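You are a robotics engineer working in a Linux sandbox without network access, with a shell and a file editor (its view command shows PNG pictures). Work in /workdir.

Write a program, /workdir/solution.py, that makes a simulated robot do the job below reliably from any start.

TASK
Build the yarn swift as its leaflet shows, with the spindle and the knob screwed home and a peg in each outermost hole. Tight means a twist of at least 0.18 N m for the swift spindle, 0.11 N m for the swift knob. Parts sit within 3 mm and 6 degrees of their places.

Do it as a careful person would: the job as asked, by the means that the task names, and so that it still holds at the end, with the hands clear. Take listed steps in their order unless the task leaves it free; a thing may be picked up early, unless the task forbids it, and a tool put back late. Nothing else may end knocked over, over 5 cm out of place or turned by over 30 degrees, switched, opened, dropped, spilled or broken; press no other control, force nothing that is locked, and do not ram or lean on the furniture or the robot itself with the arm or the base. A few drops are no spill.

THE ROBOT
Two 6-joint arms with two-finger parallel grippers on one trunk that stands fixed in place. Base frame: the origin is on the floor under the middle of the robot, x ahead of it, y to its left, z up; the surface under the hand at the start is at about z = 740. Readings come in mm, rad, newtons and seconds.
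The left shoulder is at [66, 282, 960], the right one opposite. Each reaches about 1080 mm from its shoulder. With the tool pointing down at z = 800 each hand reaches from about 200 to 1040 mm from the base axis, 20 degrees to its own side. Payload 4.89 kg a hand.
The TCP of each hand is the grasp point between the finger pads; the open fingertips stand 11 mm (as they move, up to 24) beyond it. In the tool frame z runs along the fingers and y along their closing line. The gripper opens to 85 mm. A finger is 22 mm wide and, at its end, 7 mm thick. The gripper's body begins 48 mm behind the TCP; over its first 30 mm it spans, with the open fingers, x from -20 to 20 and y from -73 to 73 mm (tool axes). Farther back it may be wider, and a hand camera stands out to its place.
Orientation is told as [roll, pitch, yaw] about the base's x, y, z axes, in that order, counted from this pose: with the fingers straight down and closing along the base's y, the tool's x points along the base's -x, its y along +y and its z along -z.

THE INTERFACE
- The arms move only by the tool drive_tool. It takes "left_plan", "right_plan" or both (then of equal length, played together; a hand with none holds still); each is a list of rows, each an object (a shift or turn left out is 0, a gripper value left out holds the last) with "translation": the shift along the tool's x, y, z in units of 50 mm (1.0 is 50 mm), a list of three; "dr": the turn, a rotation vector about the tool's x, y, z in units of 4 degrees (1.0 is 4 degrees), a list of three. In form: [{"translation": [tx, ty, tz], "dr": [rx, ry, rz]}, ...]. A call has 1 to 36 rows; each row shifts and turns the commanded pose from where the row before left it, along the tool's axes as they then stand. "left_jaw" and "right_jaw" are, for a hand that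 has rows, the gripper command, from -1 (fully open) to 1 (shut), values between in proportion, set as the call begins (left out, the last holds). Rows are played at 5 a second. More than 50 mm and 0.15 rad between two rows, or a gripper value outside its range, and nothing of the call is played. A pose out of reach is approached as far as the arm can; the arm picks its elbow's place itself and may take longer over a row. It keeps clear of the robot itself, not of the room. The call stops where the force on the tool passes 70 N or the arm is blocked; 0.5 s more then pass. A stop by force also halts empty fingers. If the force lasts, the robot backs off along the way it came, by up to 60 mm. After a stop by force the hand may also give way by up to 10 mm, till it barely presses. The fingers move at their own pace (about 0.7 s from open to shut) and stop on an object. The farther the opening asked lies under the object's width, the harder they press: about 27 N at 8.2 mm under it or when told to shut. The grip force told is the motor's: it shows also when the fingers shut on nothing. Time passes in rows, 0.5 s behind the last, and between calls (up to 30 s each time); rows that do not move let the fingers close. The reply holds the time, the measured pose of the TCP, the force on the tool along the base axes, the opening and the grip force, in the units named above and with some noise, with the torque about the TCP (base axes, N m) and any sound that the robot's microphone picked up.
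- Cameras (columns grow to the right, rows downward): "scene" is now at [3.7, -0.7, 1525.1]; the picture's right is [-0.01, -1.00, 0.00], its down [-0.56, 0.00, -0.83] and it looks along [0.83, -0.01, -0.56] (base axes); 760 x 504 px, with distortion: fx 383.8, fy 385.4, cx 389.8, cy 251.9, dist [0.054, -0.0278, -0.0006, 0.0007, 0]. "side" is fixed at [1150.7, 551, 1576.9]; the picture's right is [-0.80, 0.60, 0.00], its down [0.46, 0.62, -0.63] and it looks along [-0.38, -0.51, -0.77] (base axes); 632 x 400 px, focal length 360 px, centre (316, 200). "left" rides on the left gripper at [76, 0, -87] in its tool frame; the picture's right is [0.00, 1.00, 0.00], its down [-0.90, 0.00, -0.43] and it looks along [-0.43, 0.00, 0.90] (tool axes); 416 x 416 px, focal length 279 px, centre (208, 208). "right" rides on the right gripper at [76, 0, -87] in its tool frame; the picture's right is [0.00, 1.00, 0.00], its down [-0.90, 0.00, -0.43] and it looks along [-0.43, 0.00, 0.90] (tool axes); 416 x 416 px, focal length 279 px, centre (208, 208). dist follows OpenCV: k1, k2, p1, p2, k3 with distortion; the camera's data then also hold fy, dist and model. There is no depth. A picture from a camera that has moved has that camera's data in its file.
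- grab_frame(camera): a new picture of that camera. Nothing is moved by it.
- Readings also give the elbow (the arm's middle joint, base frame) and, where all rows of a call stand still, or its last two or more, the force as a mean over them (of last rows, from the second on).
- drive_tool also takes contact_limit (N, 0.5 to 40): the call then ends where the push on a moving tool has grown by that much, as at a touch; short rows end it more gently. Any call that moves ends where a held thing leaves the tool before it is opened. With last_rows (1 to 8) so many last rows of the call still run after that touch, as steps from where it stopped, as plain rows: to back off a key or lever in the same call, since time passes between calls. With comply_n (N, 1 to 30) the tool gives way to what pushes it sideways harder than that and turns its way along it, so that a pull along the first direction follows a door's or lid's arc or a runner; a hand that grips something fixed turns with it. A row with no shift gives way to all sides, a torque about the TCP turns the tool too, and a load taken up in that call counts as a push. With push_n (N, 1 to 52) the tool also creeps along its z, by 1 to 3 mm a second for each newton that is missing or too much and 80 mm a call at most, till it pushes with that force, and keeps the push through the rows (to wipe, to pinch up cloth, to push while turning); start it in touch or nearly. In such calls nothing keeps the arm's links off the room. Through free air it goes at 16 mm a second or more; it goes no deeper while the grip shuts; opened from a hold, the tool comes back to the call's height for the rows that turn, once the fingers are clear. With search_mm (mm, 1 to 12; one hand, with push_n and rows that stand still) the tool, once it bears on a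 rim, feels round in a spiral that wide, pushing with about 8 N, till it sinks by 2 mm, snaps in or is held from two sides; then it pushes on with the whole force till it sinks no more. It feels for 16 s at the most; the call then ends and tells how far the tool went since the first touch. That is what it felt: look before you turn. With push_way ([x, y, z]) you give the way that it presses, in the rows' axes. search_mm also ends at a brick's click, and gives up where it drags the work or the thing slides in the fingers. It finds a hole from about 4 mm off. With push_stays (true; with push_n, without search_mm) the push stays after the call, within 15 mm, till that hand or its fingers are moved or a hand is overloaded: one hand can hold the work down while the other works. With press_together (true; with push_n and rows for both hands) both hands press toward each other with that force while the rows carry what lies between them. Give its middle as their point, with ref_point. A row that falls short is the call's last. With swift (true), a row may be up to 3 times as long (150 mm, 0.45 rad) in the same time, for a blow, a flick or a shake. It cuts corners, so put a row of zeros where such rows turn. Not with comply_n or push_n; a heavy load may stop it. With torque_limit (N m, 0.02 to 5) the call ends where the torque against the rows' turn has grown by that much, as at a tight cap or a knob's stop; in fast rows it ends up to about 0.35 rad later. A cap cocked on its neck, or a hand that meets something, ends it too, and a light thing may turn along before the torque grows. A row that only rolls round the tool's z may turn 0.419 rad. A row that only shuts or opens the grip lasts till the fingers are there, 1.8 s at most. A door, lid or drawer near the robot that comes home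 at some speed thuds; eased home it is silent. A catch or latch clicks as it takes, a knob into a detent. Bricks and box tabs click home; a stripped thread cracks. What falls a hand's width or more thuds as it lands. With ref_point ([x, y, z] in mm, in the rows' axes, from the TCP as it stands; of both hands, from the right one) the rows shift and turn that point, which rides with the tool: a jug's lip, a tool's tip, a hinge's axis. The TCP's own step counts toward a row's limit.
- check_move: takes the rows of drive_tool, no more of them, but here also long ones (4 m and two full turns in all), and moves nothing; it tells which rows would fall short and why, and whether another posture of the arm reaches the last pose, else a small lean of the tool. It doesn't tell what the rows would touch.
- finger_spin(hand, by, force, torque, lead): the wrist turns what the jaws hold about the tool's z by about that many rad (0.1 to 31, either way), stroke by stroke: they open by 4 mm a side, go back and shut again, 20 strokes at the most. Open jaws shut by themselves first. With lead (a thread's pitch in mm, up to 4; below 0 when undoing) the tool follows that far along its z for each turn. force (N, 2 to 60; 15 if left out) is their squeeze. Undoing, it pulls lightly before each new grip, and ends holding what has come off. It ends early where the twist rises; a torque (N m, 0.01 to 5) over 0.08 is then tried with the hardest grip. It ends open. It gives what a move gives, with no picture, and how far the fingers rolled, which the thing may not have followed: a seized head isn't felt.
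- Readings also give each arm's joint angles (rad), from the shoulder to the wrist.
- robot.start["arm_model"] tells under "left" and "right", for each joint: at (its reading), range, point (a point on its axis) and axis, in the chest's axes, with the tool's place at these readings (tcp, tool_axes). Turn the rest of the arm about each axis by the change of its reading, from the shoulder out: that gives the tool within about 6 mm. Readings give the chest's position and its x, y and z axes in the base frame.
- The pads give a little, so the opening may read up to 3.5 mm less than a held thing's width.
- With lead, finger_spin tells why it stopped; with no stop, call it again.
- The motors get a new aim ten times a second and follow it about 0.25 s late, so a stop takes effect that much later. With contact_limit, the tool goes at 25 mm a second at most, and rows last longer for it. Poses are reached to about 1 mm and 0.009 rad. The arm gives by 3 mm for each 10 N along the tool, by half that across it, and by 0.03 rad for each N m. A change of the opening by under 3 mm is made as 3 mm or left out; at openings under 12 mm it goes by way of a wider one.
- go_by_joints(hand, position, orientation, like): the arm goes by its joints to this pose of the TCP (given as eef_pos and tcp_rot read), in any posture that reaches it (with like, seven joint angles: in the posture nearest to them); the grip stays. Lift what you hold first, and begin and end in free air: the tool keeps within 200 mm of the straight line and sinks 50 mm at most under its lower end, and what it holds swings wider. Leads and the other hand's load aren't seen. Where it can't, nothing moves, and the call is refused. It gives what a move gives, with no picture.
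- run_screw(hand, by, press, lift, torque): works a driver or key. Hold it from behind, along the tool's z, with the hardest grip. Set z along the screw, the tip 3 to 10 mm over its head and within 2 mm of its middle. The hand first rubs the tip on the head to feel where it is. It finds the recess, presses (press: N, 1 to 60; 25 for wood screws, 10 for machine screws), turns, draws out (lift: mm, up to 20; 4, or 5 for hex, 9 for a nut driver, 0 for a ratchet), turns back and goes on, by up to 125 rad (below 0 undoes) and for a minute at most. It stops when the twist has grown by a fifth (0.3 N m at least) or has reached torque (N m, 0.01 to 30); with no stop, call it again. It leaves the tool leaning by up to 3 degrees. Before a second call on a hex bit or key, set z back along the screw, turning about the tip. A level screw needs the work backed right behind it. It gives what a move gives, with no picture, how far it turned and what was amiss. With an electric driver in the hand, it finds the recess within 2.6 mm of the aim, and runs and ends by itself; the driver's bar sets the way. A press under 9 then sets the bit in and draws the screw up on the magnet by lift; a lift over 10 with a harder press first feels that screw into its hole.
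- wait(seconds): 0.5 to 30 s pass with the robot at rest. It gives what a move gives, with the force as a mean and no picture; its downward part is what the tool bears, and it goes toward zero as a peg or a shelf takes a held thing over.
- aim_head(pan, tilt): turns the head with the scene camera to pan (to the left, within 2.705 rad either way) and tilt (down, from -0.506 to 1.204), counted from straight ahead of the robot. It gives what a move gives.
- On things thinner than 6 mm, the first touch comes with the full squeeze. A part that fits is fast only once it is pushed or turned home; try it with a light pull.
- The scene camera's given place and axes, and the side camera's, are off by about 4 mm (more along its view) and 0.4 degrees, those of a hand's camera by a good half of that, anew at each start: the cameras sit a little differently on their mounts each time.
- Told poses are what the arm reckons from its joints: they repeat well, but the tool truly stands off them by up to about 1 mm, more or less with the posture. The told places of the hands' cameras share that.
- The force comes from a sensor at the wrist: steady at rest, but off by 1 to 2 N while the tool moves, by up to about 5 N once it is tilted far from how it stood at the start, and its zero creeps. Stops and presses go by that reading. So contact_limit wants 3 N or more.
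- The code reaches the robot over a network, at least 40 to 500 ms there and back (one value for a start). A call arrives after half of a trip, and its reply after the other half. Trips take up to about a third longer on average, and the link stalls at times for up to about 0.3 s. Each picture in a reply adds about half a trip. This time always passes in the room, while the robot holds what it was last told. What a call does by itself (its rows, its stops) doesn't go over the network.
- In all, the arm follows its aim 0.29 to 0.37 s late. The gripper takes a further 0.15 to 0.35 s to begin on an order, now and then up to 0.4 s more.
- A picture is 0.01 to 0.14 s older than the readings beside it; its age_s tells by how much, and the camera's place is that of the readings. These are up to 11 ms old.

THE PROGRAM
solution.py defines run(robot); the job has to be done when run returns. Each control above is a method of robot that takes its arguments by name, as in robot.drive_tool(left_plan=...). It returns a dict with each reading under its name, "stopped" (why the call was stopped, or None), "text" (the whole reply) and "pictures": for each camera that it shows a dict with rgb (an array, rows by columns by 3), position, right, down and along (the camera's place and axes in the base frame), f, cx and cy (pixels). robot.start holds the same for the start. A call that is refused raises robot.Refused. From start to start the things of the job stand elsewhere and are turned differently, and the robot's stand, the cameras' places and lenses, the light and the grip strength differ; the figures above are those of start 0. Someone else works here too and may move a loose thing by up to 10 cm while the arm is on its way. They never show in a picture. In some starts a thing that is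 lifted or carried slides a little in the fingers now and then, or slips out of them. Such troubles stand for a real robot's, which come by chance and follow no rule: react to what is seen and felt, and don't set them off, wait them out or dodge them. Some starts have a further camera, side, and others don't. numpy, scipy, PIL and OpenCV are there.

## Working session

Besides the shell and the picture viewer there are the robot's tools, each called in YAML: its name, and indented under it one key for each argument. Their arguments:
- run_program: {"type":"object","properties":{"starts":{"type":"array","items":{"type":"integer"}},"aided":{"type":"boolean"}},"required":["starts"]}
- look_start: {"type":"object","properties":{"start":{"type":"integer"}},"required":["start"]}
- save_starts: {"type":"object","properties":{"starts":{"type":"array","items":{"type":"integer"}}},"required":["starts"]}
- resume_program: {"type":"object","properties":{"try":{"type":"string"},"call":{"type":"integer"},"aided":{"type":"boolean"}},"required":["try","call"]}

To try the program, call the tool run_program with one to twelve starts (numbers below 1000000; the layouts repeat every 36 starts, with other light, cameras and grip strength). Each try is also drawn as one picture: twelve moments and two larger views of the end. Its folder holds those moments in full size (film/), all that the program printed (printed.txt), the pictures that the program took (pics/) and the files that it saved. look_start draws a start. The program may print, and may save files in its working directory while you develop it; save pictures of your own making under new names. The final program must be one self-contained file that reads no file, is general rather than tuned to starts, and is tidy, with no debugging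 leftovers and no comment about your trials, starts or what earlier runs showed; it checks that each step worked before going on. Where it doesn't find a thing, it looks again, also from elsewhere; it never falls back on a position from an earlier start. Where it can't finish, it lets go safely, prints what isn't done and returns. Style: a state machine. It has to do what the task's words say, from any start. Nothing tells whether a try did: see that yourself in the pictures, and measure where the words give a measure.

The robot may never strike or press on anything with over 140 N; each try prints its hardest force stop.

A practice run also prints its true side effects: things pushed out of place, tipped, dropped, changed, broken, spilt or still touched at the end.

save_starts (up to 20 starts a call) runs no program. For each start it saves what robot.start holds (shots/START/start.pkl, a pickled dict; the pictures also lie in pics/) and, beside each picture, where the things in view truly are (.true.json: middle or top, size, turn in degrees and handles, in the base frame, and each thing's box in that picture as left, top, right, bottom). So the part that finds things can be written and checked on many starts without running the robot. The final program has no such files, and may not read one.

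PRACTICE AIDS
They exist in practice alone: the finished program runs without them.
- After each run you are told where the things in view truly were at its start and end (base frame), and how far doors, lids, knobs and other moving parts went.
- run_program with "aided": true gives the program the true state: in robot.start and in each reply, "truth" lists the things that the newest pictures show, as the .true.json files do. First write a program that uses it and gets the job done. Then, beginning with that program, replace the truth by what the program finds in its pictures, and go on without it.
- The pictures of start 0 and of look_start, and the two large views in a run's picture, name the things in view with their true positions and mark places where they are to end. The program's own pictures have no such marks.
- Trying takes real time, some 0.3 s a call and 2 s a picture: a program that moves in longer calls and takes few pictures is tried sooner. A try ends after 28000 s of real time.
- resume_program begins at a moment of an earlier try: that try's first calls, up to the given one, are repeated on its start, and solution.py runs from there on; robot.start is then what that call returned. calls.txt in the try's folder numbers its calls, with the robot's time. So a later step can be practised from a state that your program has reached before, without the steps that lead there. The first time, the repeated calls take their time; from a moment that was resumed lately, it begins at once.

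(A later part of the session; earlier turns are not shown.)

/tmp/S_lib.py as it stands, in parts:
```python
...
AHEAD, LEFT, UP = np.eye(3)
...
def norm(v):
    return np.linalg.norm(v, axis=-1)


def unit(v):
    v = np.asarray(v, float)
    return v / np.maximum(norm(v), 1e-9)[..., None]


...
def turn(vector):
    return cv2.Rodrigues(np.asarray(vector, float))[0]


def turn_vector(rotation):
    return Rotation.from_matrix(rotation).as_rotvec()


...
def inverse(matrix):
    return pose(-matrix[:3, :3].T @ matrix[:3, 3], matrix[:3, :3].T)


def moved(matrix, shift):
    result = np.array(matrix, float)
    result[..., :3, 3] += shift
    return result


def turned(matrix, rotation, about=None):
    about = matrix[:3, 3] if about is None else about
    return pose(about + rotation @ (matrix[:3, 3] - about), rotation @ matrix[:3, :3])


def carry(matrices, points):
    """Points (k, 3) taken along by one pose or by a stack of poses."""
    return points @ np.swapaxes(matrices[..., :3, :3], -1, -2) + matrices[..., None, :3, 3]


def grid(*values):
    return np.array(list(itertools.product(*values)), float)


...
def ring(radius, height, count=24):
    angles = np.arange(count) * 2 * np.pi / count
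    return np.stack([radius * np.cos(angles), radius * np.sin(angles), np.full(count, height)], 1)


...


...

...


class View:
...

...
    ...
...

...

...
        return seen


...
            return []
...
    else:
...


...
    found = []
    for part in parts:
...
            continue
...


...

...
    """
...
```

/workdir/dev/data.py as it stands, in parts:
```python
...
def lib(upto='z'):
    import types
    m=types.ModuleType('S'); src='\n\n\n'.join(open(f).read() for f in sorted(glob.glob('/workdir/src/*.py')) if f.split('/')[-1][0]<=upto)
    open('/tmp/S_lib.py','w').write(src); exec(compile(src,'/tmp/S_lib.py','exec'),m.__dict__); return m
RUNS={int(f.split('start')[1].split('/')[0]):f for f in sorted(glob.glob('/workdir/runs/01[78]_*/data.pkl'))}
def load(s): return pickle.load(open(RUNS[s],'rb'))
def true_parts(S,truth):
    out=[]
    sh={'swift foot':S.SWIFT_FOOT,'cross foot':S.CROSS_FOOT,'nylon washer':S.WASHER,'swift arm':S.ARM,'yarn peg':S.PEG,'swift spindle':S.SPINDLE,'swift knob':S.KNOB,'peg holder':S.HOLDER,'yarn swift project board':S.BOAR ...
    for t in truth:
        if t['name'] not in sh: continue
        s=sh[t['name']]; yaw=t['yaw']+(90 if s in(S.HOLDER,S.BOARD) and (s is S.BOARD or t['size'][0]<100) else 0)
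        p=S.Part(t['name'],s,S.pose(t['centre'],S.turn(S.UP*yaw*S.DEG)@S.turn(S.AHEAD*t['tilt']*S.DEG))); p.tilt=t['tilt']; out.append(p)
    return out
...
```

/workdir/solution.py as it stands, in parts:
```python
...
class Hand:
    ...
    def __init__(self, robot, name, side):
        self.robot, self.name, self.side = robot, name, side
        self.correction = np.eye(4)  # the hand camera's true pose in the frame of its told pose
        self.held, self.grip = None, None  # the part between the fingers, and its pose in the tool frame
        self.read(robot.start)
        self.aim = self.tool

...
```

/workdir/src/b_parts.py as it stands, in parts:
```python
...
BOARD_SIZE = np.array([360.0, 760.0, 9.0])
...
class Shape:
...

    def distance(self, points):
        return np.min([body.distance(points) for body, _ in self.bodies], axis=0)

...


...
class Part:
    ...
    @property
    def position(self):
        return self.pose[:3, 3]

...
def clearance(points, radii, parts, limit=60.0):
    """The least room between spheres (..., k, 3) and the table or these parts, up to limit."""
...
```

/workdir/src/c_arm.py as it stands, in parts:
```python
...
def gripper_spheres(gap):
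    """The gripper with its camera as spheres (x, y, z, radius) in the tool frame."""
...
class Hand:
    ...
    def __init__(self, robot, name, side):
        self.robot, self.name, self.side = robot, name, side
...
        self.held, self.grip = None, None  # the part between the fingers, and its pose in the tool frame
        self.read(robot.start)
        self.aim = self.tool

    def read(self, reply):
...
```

View /workdir/view/m.png

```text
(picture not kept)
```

```bash
cd /workdir
cat > src/d_pictures.py <<'E'
# --------------------------------------------------------------------------
# Pictures, and fitting the parts' models to them
# --------------------------------------------------------------------------

# Each colour is a streak from one (ln R/G, ln B/G) to another, counted from the board's
# green, with a width and a range of brightness as a multiple of the board's.
COLOURS = {
    "green": ((-0.08, 0.02), (0.02, -0.08), 0.07, (0.0, 9.0)),
    "white": ((0.13, 0.07), (0.24, -0.03), 0.07, (0.7, 9.0)),
    "steel": ((0.16, 0.06), (0.24, 0.00), 0.07, (0.0, 9.0)),
    "pale": ((0.29, -0.16), (0.43, -0.50), 0.075, (0.0, 9.0)),
    "brown": ((0.44, -0.15), (0.60, -0.52), 0.075, (0.0, 1.15)),
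    "red": ((0.64, -0.20), (0.84, -0.55), 0.12, (0.0, 9.0)),
    "yellow": ((0.34, -0.80), (0.50, -1.90), 0.16, (0.0, 9.0)),
}
FREE, RESTING, FIXED = (15.0, 15.0, 0.4, 0.4), (15.0, 0.25, 0.002, 0.4), (0.01, 0.01, 1e-4, 1e-4)


def sample(image, pixels):
    """The image's values at (rows, columns, 2) sub-pixel places."""
    return cv2.remap(image, pixels.astype(np.float32), None, cv2.INTER_LINEAR, borderMode=cv2.BORDER_REPLICATE)


class Camera:
    """What is known about a camera beyond its told data."""

    def __init__(self):
        self.correction = np.eye(4)  # its true pose in the frame of its told pose
        self.green, self.brightness = np.array([-0.15, -0.1]), 110.0  # how it sees the board


class View:
    """One picture. Parts held by the hand that took it are remembered as they then were."""

    def __init__(self, picture, camera, board, hand=None):
        self.camera, self.hand = camera, hand
        self.told = pose(picture["position"], np.stack([picture[k] for k in ("right", "down", "along")], 1))
        self.focal = np.array([picture["f"], picture.get("fy", picture["f"])])
        self.centre = np.array([picture["cx"], picture["cy"]]) - 0.5
        self.rgb = np.asarray(picture["rgb"], np.float32)
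        if picture.get("dist") is not None:
            matrix = np.array([[self.focal[0], 0, self.centre[0]], [0, self.focal[1], self.centre[1]], [0, 0, 1]])
            self.rgb = cv2.undistort(self.rgb, matrix, np.array(picture["dist"], float))
        self.clear = np.zeros(self.rgb.shape[:2], np.uint8)
        self.clear[3:-3, 3:-3] = 1
        self.held = Part("held", hand.held.shape, hand.held.pose) if hand and hand.held else None
        if hand:
            self.mask_gripper(hand.tool, hand.gap)
        smooth = cv2.GaussianBlur(self.rgb, (0, 0), 0.7) + 4
        self.chroma = np.log(smooth[..., ::2] / smooth[..., 1:2])
        self.brightness = smooth.mean(-1)
        self.balance(board)
        self.maps = {}

    @property
    def pose(self):
        return self.told @ self.camera.correction

    def project(self, points):
        at = self.pose
        local = (points - at[:3, 3]) @ at[:3, :3]
        return local[..., :2] / np.maximum(local[..., 2:], 1) * self.focal + self.centre, local[..., 2]

    def shows(self, points):
        pixels, depth = self.project(points)
        limit = np.array(self.clear.shape[::-1]) - 1
        columns, rows = np.moveaxis(np.clip(np.round(pixels), 0, limit).astype(int), -1, 0)
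        return (self.clear[rows, columns] > 0) & (depth > 10)

    def mask_gripper(self, tool, gap):
        spheres = gripper_spheres(gap)
        pixels, depth = self.project(carry(tool, spheres[:, :3]))
        covered = np.zeros_like(self.clear)
        for side in (1, -1):
            finger = (spheres[:, 3] == 0) & (side * spheres[:, 1] >= 0)
            cv2.fillConvexPoly(covered, cv2.convexHull(np.round(pixels[finger]).astype(np.int32)), 1)
        for pixel, distance, radius in zip(pixels, depth, spheres[:, 3]):
            if radius and distance > 2 * radius:
                cv2.circle(covered, tuple(int(c) for c in pixel), int(radius * self.focal[0] / distance), 1, -1)
        self.clear[cv2.dilate(covered, np.ones((9, 9), np.uint8)) > 0] = 0

    def balance(self, board):
        """Takes the colour cast and the exposure from the bare part of the board."""
        points = carry(board.pose, grid(range(-170, 171, 10), range(-370, 371, 10), [BOARD_SIZE[2] / 2]))
        pixels = self.project(points[self.shows(points)])[0][None]
        if pixels.size > 200:
            chroma, brightness = sample(self.chroma, pixels)[0], sample(self.brightness, pixels)[0]
            bare = (chroma[:, 0] < min(np.percentile(chroma[:, 0], 20) + 0.05, 0)) & (brightness > 35)
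            if bare.sum() > 50:
                self.camera.green, self.camera.brightness = np.median(chroma[bare], 0), np.median(brightness[bare])
        self.chroma -= self.camera.green
        self.brightness /= self.camera.brightness

    def likeness(self, colour):
        """How much each pixel looks like this colour, from 0 to 1."""
        if colour not in self.maps:
            first, last, width, (darkest, brightest) = COLOURS[colour]
            offset, streak = self.chroma - np.float32(first), np.subtract(last, first, dtype=np.float32)
            share = np.clip(offset @ streak / (streak @ streak), 0, 1)
            distance = np.sum((offset - share[..., None] * streak) ** 2, -1) / width ** 2
            lit = np.clip(1 + 4 * np.minimum(self.brightness - darkest, brightest - self.brightness), 0, 1)
            self.maps[colour] = (lit / (1 + distance ** 2)).astype(np.float32)
        return self.maps[colour]

    def unhidden(self, points, parts):
        """Which points are in the picture with none of these parts in front of them."""
        seen = self.shows(points)
        if parts and seen.any():
            steps = np.cumsum(np.linspace(2, 8, 24))
            rays = points[seen, None] + steps[:, None] * unit(self.pose[:3, 3] - points[seen])[:, None]
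            seen[seen] = clearance(rays, np.minimum(0.2 * steps - 0.6, 1.5), parts, 1.0) > 0
        return seen


def outline(view, part):
    """Points on the part's edges in this view: (colour, kind, points, outward normals in the picture)."""
    shape, edges, hulls = part.shape, [], []
    for body, colour in shape.bodies:
        corners = carry(part.pose, body.corners)
        pixels, depth = view.project(corners)
        if depth.min() < 10:
            return []
        order = cv2.convexHull(pixels.astype(np.float32), returnPoints=False)[:, 0]
        order = np.append(order, order[0])
        sides = np.diff(pixels[order], axis=0)
        lengths = np.append(0, np.cumsum(norm(sides)))
        places = np.arange(1.5, lengths[-1], max(4.0, lengths[-1] / 150))
        side = np.searchsorted(lengths, places) - 1
        share = (places - lengths[side]) / np.diff(lengths)[side]
        a, b = order[side], order[side + 1]
        share = share * depth[a] / (share * depth[a] + (1 - share) * depth[b])
        normals = unit(sides[:, ::-1] * [1, -1])
        hulls.append((normals, np.sum(normals * pixels[order[:-1]], -1)))
        edges.append([colour, "outer", corners[a] + share[:, None] * (corners[b] - corners[a]), normals[side]])
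    for index, edge in enumerate(edges):
        pixels = view.project(edge[2])[0] + edge[3]
        free = np.ones(len(pixels), bool)
        for normals, offsets in hulls[:index] + hulls[index + 1:]:
            free &= (pixels @ normals.T - offsets).max(-1) > 0.3
        edge[2:] = edge[2][free], edge[3][free]
    eye = carry(inverse(part.pose), view.pose[None, :3, 3])[0]
    for kind, points, across in shape.marks(eye):
        points, across = carry(part.pose, points), across @ part.pose[:3, :3].T
        pixels = view.project(points)[0]
        normals = unit((view.project(points + across)[0] - pixels)[:, ::-1] * [1, -1])
        seen = view.unhidden(points, [part])
        edges.append([shape.colour, kind, points[seen], normals[seen]])
    return edges


def find_edges(view, colour, kind, pixels, normals, reach):
    """For each pixel, how far along its normal the part's edge is, and how plain it is."""
    offsets = np.arange(-reach - 3, reach + 4)
    places = pixels[:, None] + offsets[:, None] * normals[:, None]
    along = normals[:, None, ::-1] * [1, -1]
    rgb = sum(sample(view.rgb, places + shift * along) for shift in (-1, 0, 1)) / 3
    like = sum(sample(view.likeness(colour), places + shift * along) for shift in (-1, 1)) / 2
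    inside = (like[:, :-6] + like[:, 1:-5]) / 2
    outside = (like[:, 5:-1] + like[:, 6:]) / 2
    change = rgb[:, 2:-4] - rgb[:, 4:-2]
    contrast = np.minimum(norm(change) / (norm(rgb[:, 2:-4] + rgb[:, 4:-2]) + 60) / 0.08, 1)
    if kind == "outer":
        plain = np.maximum(inside - outside, 0.45 * inside * contrast) * (0.5 + 0.5 * contrast)
    else:
        plain = inside * contrast
    rows = np.arange(len(pixels))
    best = np.argmax(plain * np.exp(-0.5 * (offsets[3:-3] / (reach + 0.5)) ** 2), 1)
    window = rgb[rows[:, None], best[:, None] + np.arange(7)]
    slope = np.sum(np.diff(window, axis=1) * unit(window[:, 5] - window[:, 1])[:, None], -1)
    slope = np.maximum(slope - 0.4 * slope[:, 1:5].max(1, keepdims=True), 0) + 1e-6
    return offsets[3 + best] + slope @ np.arange(-2.5, 3) / slope.sum(1), plain[rows, best]


def match(view, parts, others, reach):
    """The visible edge points of the parts, with their normals, found places and weights."""
    found = []
    for part in parts:
        blockers = [other for other in parts + others if other is not part]
        edges = [edge for edge in outline(view, part) if len(edge[2])]
        if not edges:
            continue
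        seen = view.unhidden(np.vstack([edge[2] for edge in edges]), blockers)
        for colour, kind, points, normals in edges:
            keep, seen = seen[:len(points)], seen[len(points):]
            if keep.any():
                pixels = view.project(points[keep])[0]
                offset, plain = find_edges(view, colour, kind, pixels, normals[keep], reach)
                found.append(np.column_stack([points[keep], normals[keep], pixels + offset[:, None] * normals[keep],
                                              plain, np.full(len(plain), kind != "outer")]))
    return np.vstack(found) if found else np.zeros((0, 9))


def fit(parts, views, others=(), leeway=FREE, reaches=(10, 5, 3, 2), calibrate=None):
    """Moves the parts, as one body, onto their edges in the views; returns how well they fit (0 to 1).

    leeway is how far they may be off: level shift, height, tilt and turn about the vertical.
    With calibrate, that camera's mounting is fitted along with them.
    """
    parts, others = list(parts), [other for other in others if other not in parts and other.pose is not None]
    shift, height, tilt, yaw = leeway
    mounting = [2.5] * 3 + [0.005] * 3 if calibrate else [1e-6] * 6
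    stiffness = np.array([shift, shift, height, tilt, tilt, yaw] + mounting) ** -2.0
    total = np.zeros(12)
    for reach in reaches:
        matches = [match(view, parts, others + [view.held] * bool(view.held and view.hand.held not in parts), reach)
                   for view in views]
        if sum(map(len, matches)) < 8:
            return 0.0
        for scale in (0.7 * reach, 0.45 * reach, 0.3 * reach):
            normal, right, middle = np.diag(stiffness), -stiffness * total, parts[0].position
            support = []
            for view, rows in zip(views, matches):
                points, normals, plain, inner = rows[:, :3], rows[:, 3:5], rows[:, 7], rows[:, 8]
                at = view.pose
                pixels, depth = view.project(points)
                error = np.sum((rows[:, 5:7] - pixels) * normals, -1)
                local = np.column_stack([normals * view.focal, -np.sum(normals * (pixels - view.centre), -1)])
                local /= depth[:, None]
                slope = local @ at[:3, :3].T
                jacobian = np.hstack([slope, np.cross(points - middle, slope), -local,
                                      -np.cross((points - at[:3, 3]) @ at[:3, :3], local)])
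                weight = np.maximum(plain - 0.15, 0) / (1 + (error / scale) ** 2) ** 2
                weight *= 4 * min(1, 40 / max(len(rows), 1))
                normal += jacobian.T @ (weight[:, None] * jacobian)
                right += jacobian.T @ (weight * error)
                support.append(np.column_stack([np.minimum(plain / 0.5, 1) / (1 + (error / 1.5) ** 4), inner]))
            step = np.linalg.solve(normal, right)
            total += step
            change = moved(turned(np.eye(4), turn(step[3:6]), middle), step[:3])
            for part in parts:
                part.pose = change @ part.pose
            for rows in matches:
                rows[:, :3] = carry(change, rows[:, :3])
            if calibrate:
                calibrate.correction = calibrate.correction @ pose(step[6:9], turn(step[9:]))
    support, inner = np.vstack(support).T
    weights = np.where(inner, min(max(0.4 * (1 - inner).sum() / max(inner.sum(), 1), 1), 4), 1)
    return float(support @ weights / (weights.sum() + 4))
E
python - <<'E'
s=open('/workdir/src/b_parts.py').read()
s=s.replace('''    def distance(self, points):
        return np.min([body.distance(points) for body, _ in self.bodies], axis=0)
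''','''    def distance(self, points):
        return np.min([body.distance(points) for body, _ in self.bodies], axis=0)

    def marks(self, eye):
        """Edges within the outline that face an eye: (kind, points, directions along the edge)."""
        rims = [(np.add(middle, ring(diameter / 2, 0, 10)), np.cross(ring(1, 0, 10), UP) * side)
                for middle, side, diameter in self.rims if side * unit(eye - middle)[2] > 0.25]
        marks = [("rim", *map(np.vstack, zip(*rims)))] if rims else []
        if self.is_bar and unit(eye)[2] > 0.25:
            _, width, height = self.size
            notch = width / 2 + 0.3
            points = grid((-notch, notch), np.linspace(-0.4, 0.4, 7) * width, [height / 2])
            marks.append(("notch", points, -np.sign(points[:, :1]) * LEFT))
        return marks
''')
open('/workdir/src/b_parts.py','w').write(s)
s=open('/workdir/src/c_arm.py').read()
s=s.replace("        self.correction = np.eye(4)  # the hand camera's true pose in the frame of its told pose\n","        self.camera = Camera()\n")
open('/workdir/src/c_arm.py','w').write(s)
E
cat >> dev/data.py <<'E'
class FH:
    def __init__(s,tool,gap): s.tool,s.gap,s.held=tool,gap,None
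def views(S,d,board):
    cams={c:S.Camera() for c in('left','right','scene')}; V=[]
    for v in d['views']:
        w=S.View(v['pic'],cams[v['cam']],board,FH(v['tool'],v['gap']) if v['cam']!='scene' else None); w.tag=v['tag']; w.cam=v['cam']; V.append(w)
    return V,cams
def draw(S,view,parts,others=(),sc=2,reach=2):
    import cv2
    im=view.rgb.copy(); im[view.clear==0]*=0.6; im[view.clear==0,2]+=40
    im=cv2.resize(im.clip(0,255).astype(np.uint8),None,fx=sc,fy=sc,interpolation=cv2.INTER_CUBIC)
    for p in parts:
        rows=S.match(view,[p],[o for o in list(others)+list(parts) if o is not p and o.pose is not None],reach)
        if not len(rows): continue
        px=view.project(rows[:,:3])[0]
        for a,r in zip(px,rows):
            f=lambda q:tuple(int(round(((c+.5)*sc-.5)*8)) for c in q)
            good=r[7]>0.3 and np.linalg.norm(a-r[5:7])<1.5
            cv2.circle(im,f(a),8,(0,255,255) if good else (255,0,255),-1,cv2.LINE_AA,3)
    return im
def sheet(ims,cols,out='m'):
    import cv2
    ims=list(ims)
    while len(ims)%cols: ims.append(ims[0]*0)
    cv2.imwrite(f'/workdir/view/{out}.png',np.vstack([np.hstack(ims[i:i+cols]) for i in range(0,len(ims),cols)])[...,::-1])
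E
cat > dev/t_cal.py <<'E'
import sys,time; sys.path.insert(0,'/workdir/dev')
from data import *
S=lib('d'); np.set_printoptions(precision=2,suppress=True,linewidth=160)
ims=[]
for s in RUNS:
    d=load(s); P=true_parts(S,d['truth']); board=[p for p in P if p.shape is S.BOARD][0]
    V,cams=views(S,d,board); oth=[p for p in P if p is not board and p.tilt in(0,180)]
    for cam in('left','right'):
        bar=sorted([p for p in P if p.name==('swift arm' if cam=='left' else 'cross foot')],key=lambda p:-p.position[1])[0]
        vs=[v for v in V if v.cam==cam and v.tag=='cal']; t0=bar.pose.copy(); t=time.time()
        sc=S.fit([bar],vs,oth,S.RESTING,(8,5,3,2,2),cams[cam]); c=cams[cam].correction
        res=[]
        for v in vs:
            q=S.Part('q',bar.shape,bar.pose.copy()); S.fit([q],[v],[o for o in oth if o is not bar],S.RESTING,(2,2)); res.append(q.position[:2]-bar.position[:2])
        print(s,cam[0],'sc %.2f'%sc,'dp',bar.position-t0[:3,3],'cam',c[:3,3],S.turn_vector(c[:3,:3])/S.DEG,'per-view rms',np.sqrt(np.mean(np.square(res),0)),'%.2fs'%(time.time()-t))
        if s==int(sys.argv[1]): ims+=[draw(S,v,[bar],oth) for v in vs[:2]]
sheet(ims,2)
E
python dev/t_cal.py 19
```

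```text
1 l sc 0.91 dp [-1.96  0.82  0.02] cam [2.32 0.5  2.55] [ 0.15 -0.01 -0.1 ] per-view rms [0.2  0.09] 0.44s
1 r sc 0.89 dp [-0.71 -0.37 -0.03] cam [-0.42 -0.35 -3.39] [-0.16 -0.08  0.12] per-view rms [0.21 0.04] 0.21s
12 l sc 0.88 dp [-0.8   1.05  0.01] cam [ 2.38 -1.54  0.44] [0.18 0.12 0.11] per-view rms [0.22 0.02] 0.27s
12 r sc 0.82 dp [-1.06 -0.84 -0.06] cam [-0.5  -0.73 -6.44] [0.26 0.31 0.11] per-view rms [0.07 0.03] 0.21s
13 l sc 0.91 dp [-0.08 -1.   -0.01] cam [ 0.34  1.07 -1.14] [ 0.36 -0.18  0.49] per-view rms [0.21 0.06] 0.27s
13 r sc 0.90 dp [-0.09  0.16 -0.01] cam [ 1.71  0.57 -0.73] [-0.13  0.1   0.07] per-view rms [0.11 0.05] 0.25s
17 l sc 0.91 dp [-0.72  0.5   0.04] cam [-0.12 -1.54  3.42] [ 0.34  0.2  -0.19] per-view rms [0.18 0.04] 0.26s
17 r sc 0.92 dp [-0.23 -1.37 -0.03] cam [ 1.76  2.36 -1.96] [ 0.09  0.32 -0.29] per-view rms [0.22 0.06] 0.21s
19 l sc 0.92 dp [ 0.24 -1.43  0.03] cam [-2.   -1.85  2.02] [-0.07  0.06 -0.18] per-view rms [0.16 0.06] 0.23s
19 r sc 0.91 dp [ 0.44 -0.23 -0.02] cam [-0.27  0.08 -2.03] [ 0.21  0.08 -0.13] per-view rms [0.21 0.06] 0.21s
23 l sc 0.92 dp [-0.35  1.34 -0.03] cam [ 0.07  1.44 -2.6 ] [ 0.1  -0.15  0.07] per-view rms [0.23 0.11] 0.27s
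23 r sc 0.87 dp [ 0.38  0.04 -0.01] cam [-2.76 -0.37 -1.19] [ 0.32 -0.07  0.09] per-view rms [0.28 0.07] 0.21s
27 l sc 0.91 dp [-1.43  0.49 -0.05] cam [ 0.53  2.55 -4.46] [ 0.32 -0.14 -0.01] per-view rms [0.08 0.13] 0.25s
27 r sc 0.89 dp [ 0.48 -1.09 -0.03] cam [-0.25 -0.31 -3.18] [-0.02 -0.16  0.25] per-view rms [0.07 0.03] 0.22s
5 l sc 0.92 dp [ 0.29 -1.29 -0.06] cam [-2.45  0.19 -6.37] [ 0.23  0.05 -0.  ] per-view rms [0.05 0.09] 0.25s
5 r sc 0.92 dp [ 1.12 -0.65 -0.  ] cam [ 0.97  0.64 -0.2 ] [-0.1   0.05  0.01] per-view rms [0.23 0.05] 0.33s
```

```bash
cd /workdir; cat > dev/t_cal2.py <<'E'
import sys,time; sys.path.insert(0,'/workdir/dev')
from data import *
import cv2
S=lib('d'); np.set_printoptions(precision=2,suppress=True,linewidth=160)
A=[];B=[]
for s in RUNS:
    d=load(s); P=true_parts(S,d['truth']); board=[p for p in P if p.shape is S.BOARD][0]
    V,cams=views(S,d,board); oth=[p for p in P if p is not board and p.tilt in(0,180)]
    for cam in('left','right'):
        bar=sorted([p for p in P if p.name==('swift arm' if cam=='left' else 'cross foot')],key=lambda p:-p.position[1])[0]
        vs=[v for v in V if v.cam==cam and v.tag=='cal']
        S.fit([bar],vs,oth,S.RESTING,(8,5,3,2,2),cams[cam]); c=cams[cam].correction
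        al=[v for v in V if v.cam==cam]
        im=np.median([v.rgb[...,1] for v in al],0).astype(np.float32); v=al[0]
        def cross(prof):
            g=np.abs(np.diff(prof)); k=g.argmax(); w=g[max(k-2,0):k+3]; return (np.arange(max(k-2,0),max(k-2,0)+len(w))@w)/w.sum()+.5
        # inner edge of each pad at row 272, top edge
        l=80+cross(im[270:275,80:130].mean(0)); r=286+cross(im[270:275,286:336].mean(0))
        tl=235+cross(im[235:265,int(l)-16:int(l)-10].mean(1)); tr=235+cross(im[235:265,int(r)+10:int(r)+16].mean(1))
        out=[]
        for corr in(np.eye(4),c):
            cams[cam].correction=corr
            px=v.project(S.carry(v.hand.tool,np.array([[0,-42.5,11.5],[0,42.5,11.5],[11,-46,11.5],[11,46,11.5]])))[0]
            out.append([l-px[0,0],r-px[1,0],tl-px[2,1],tr-px[3,1]])
        A.append(out[0]);B.append(out[1])
print('raw std',np.std(A,0),'mean',np.mean(A,0)); print('cal std',np.std(B,0),'mean',np.mean(B,0)); print(np.array(B)-np.mean(B,0))
E
python dev/t_cal2.py
```

```text
raw std [4.43 3.69 3.56 3.59] mean [ 0.61 -1.79  5.08  5.17]
cal std [1.65 1.87 1.27 1.19] mean [-0.18 -0.28  5.24  5.44]
[[ 1.23  1.93 -1.84 -1.35]
 [-1.31 -2.06 -0.86 -0.46]
 [ 1.89  3.34 -1.   -0.84]
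 [-0.98  0.66  2.18  1.66]
 [-1.67 -1.53 -0.46  0.36]
 [ 1.34  0.31  1.17  1.63]
 [-0.3   3.14  0.52  0.25]
 [ 0.4  -1.94  0.34 -0.45]
 [-3.29 -1.79 -0.45 -0.3 ]
 [-0.05  0.84  1.45  0.51]
 [ 3.28  2.03 -0.28 -0.59]
 [-1.46 -0.84 -0.15  0.3 ]
 [ 2.44  0.82  0.33  0.63]
 [-0.8  -1.    0.84  1.32]
 [-0.75 -3.08 -3.04 -3.3 ]
 [ 0.03 -0.83  1.24  0.65]]
```

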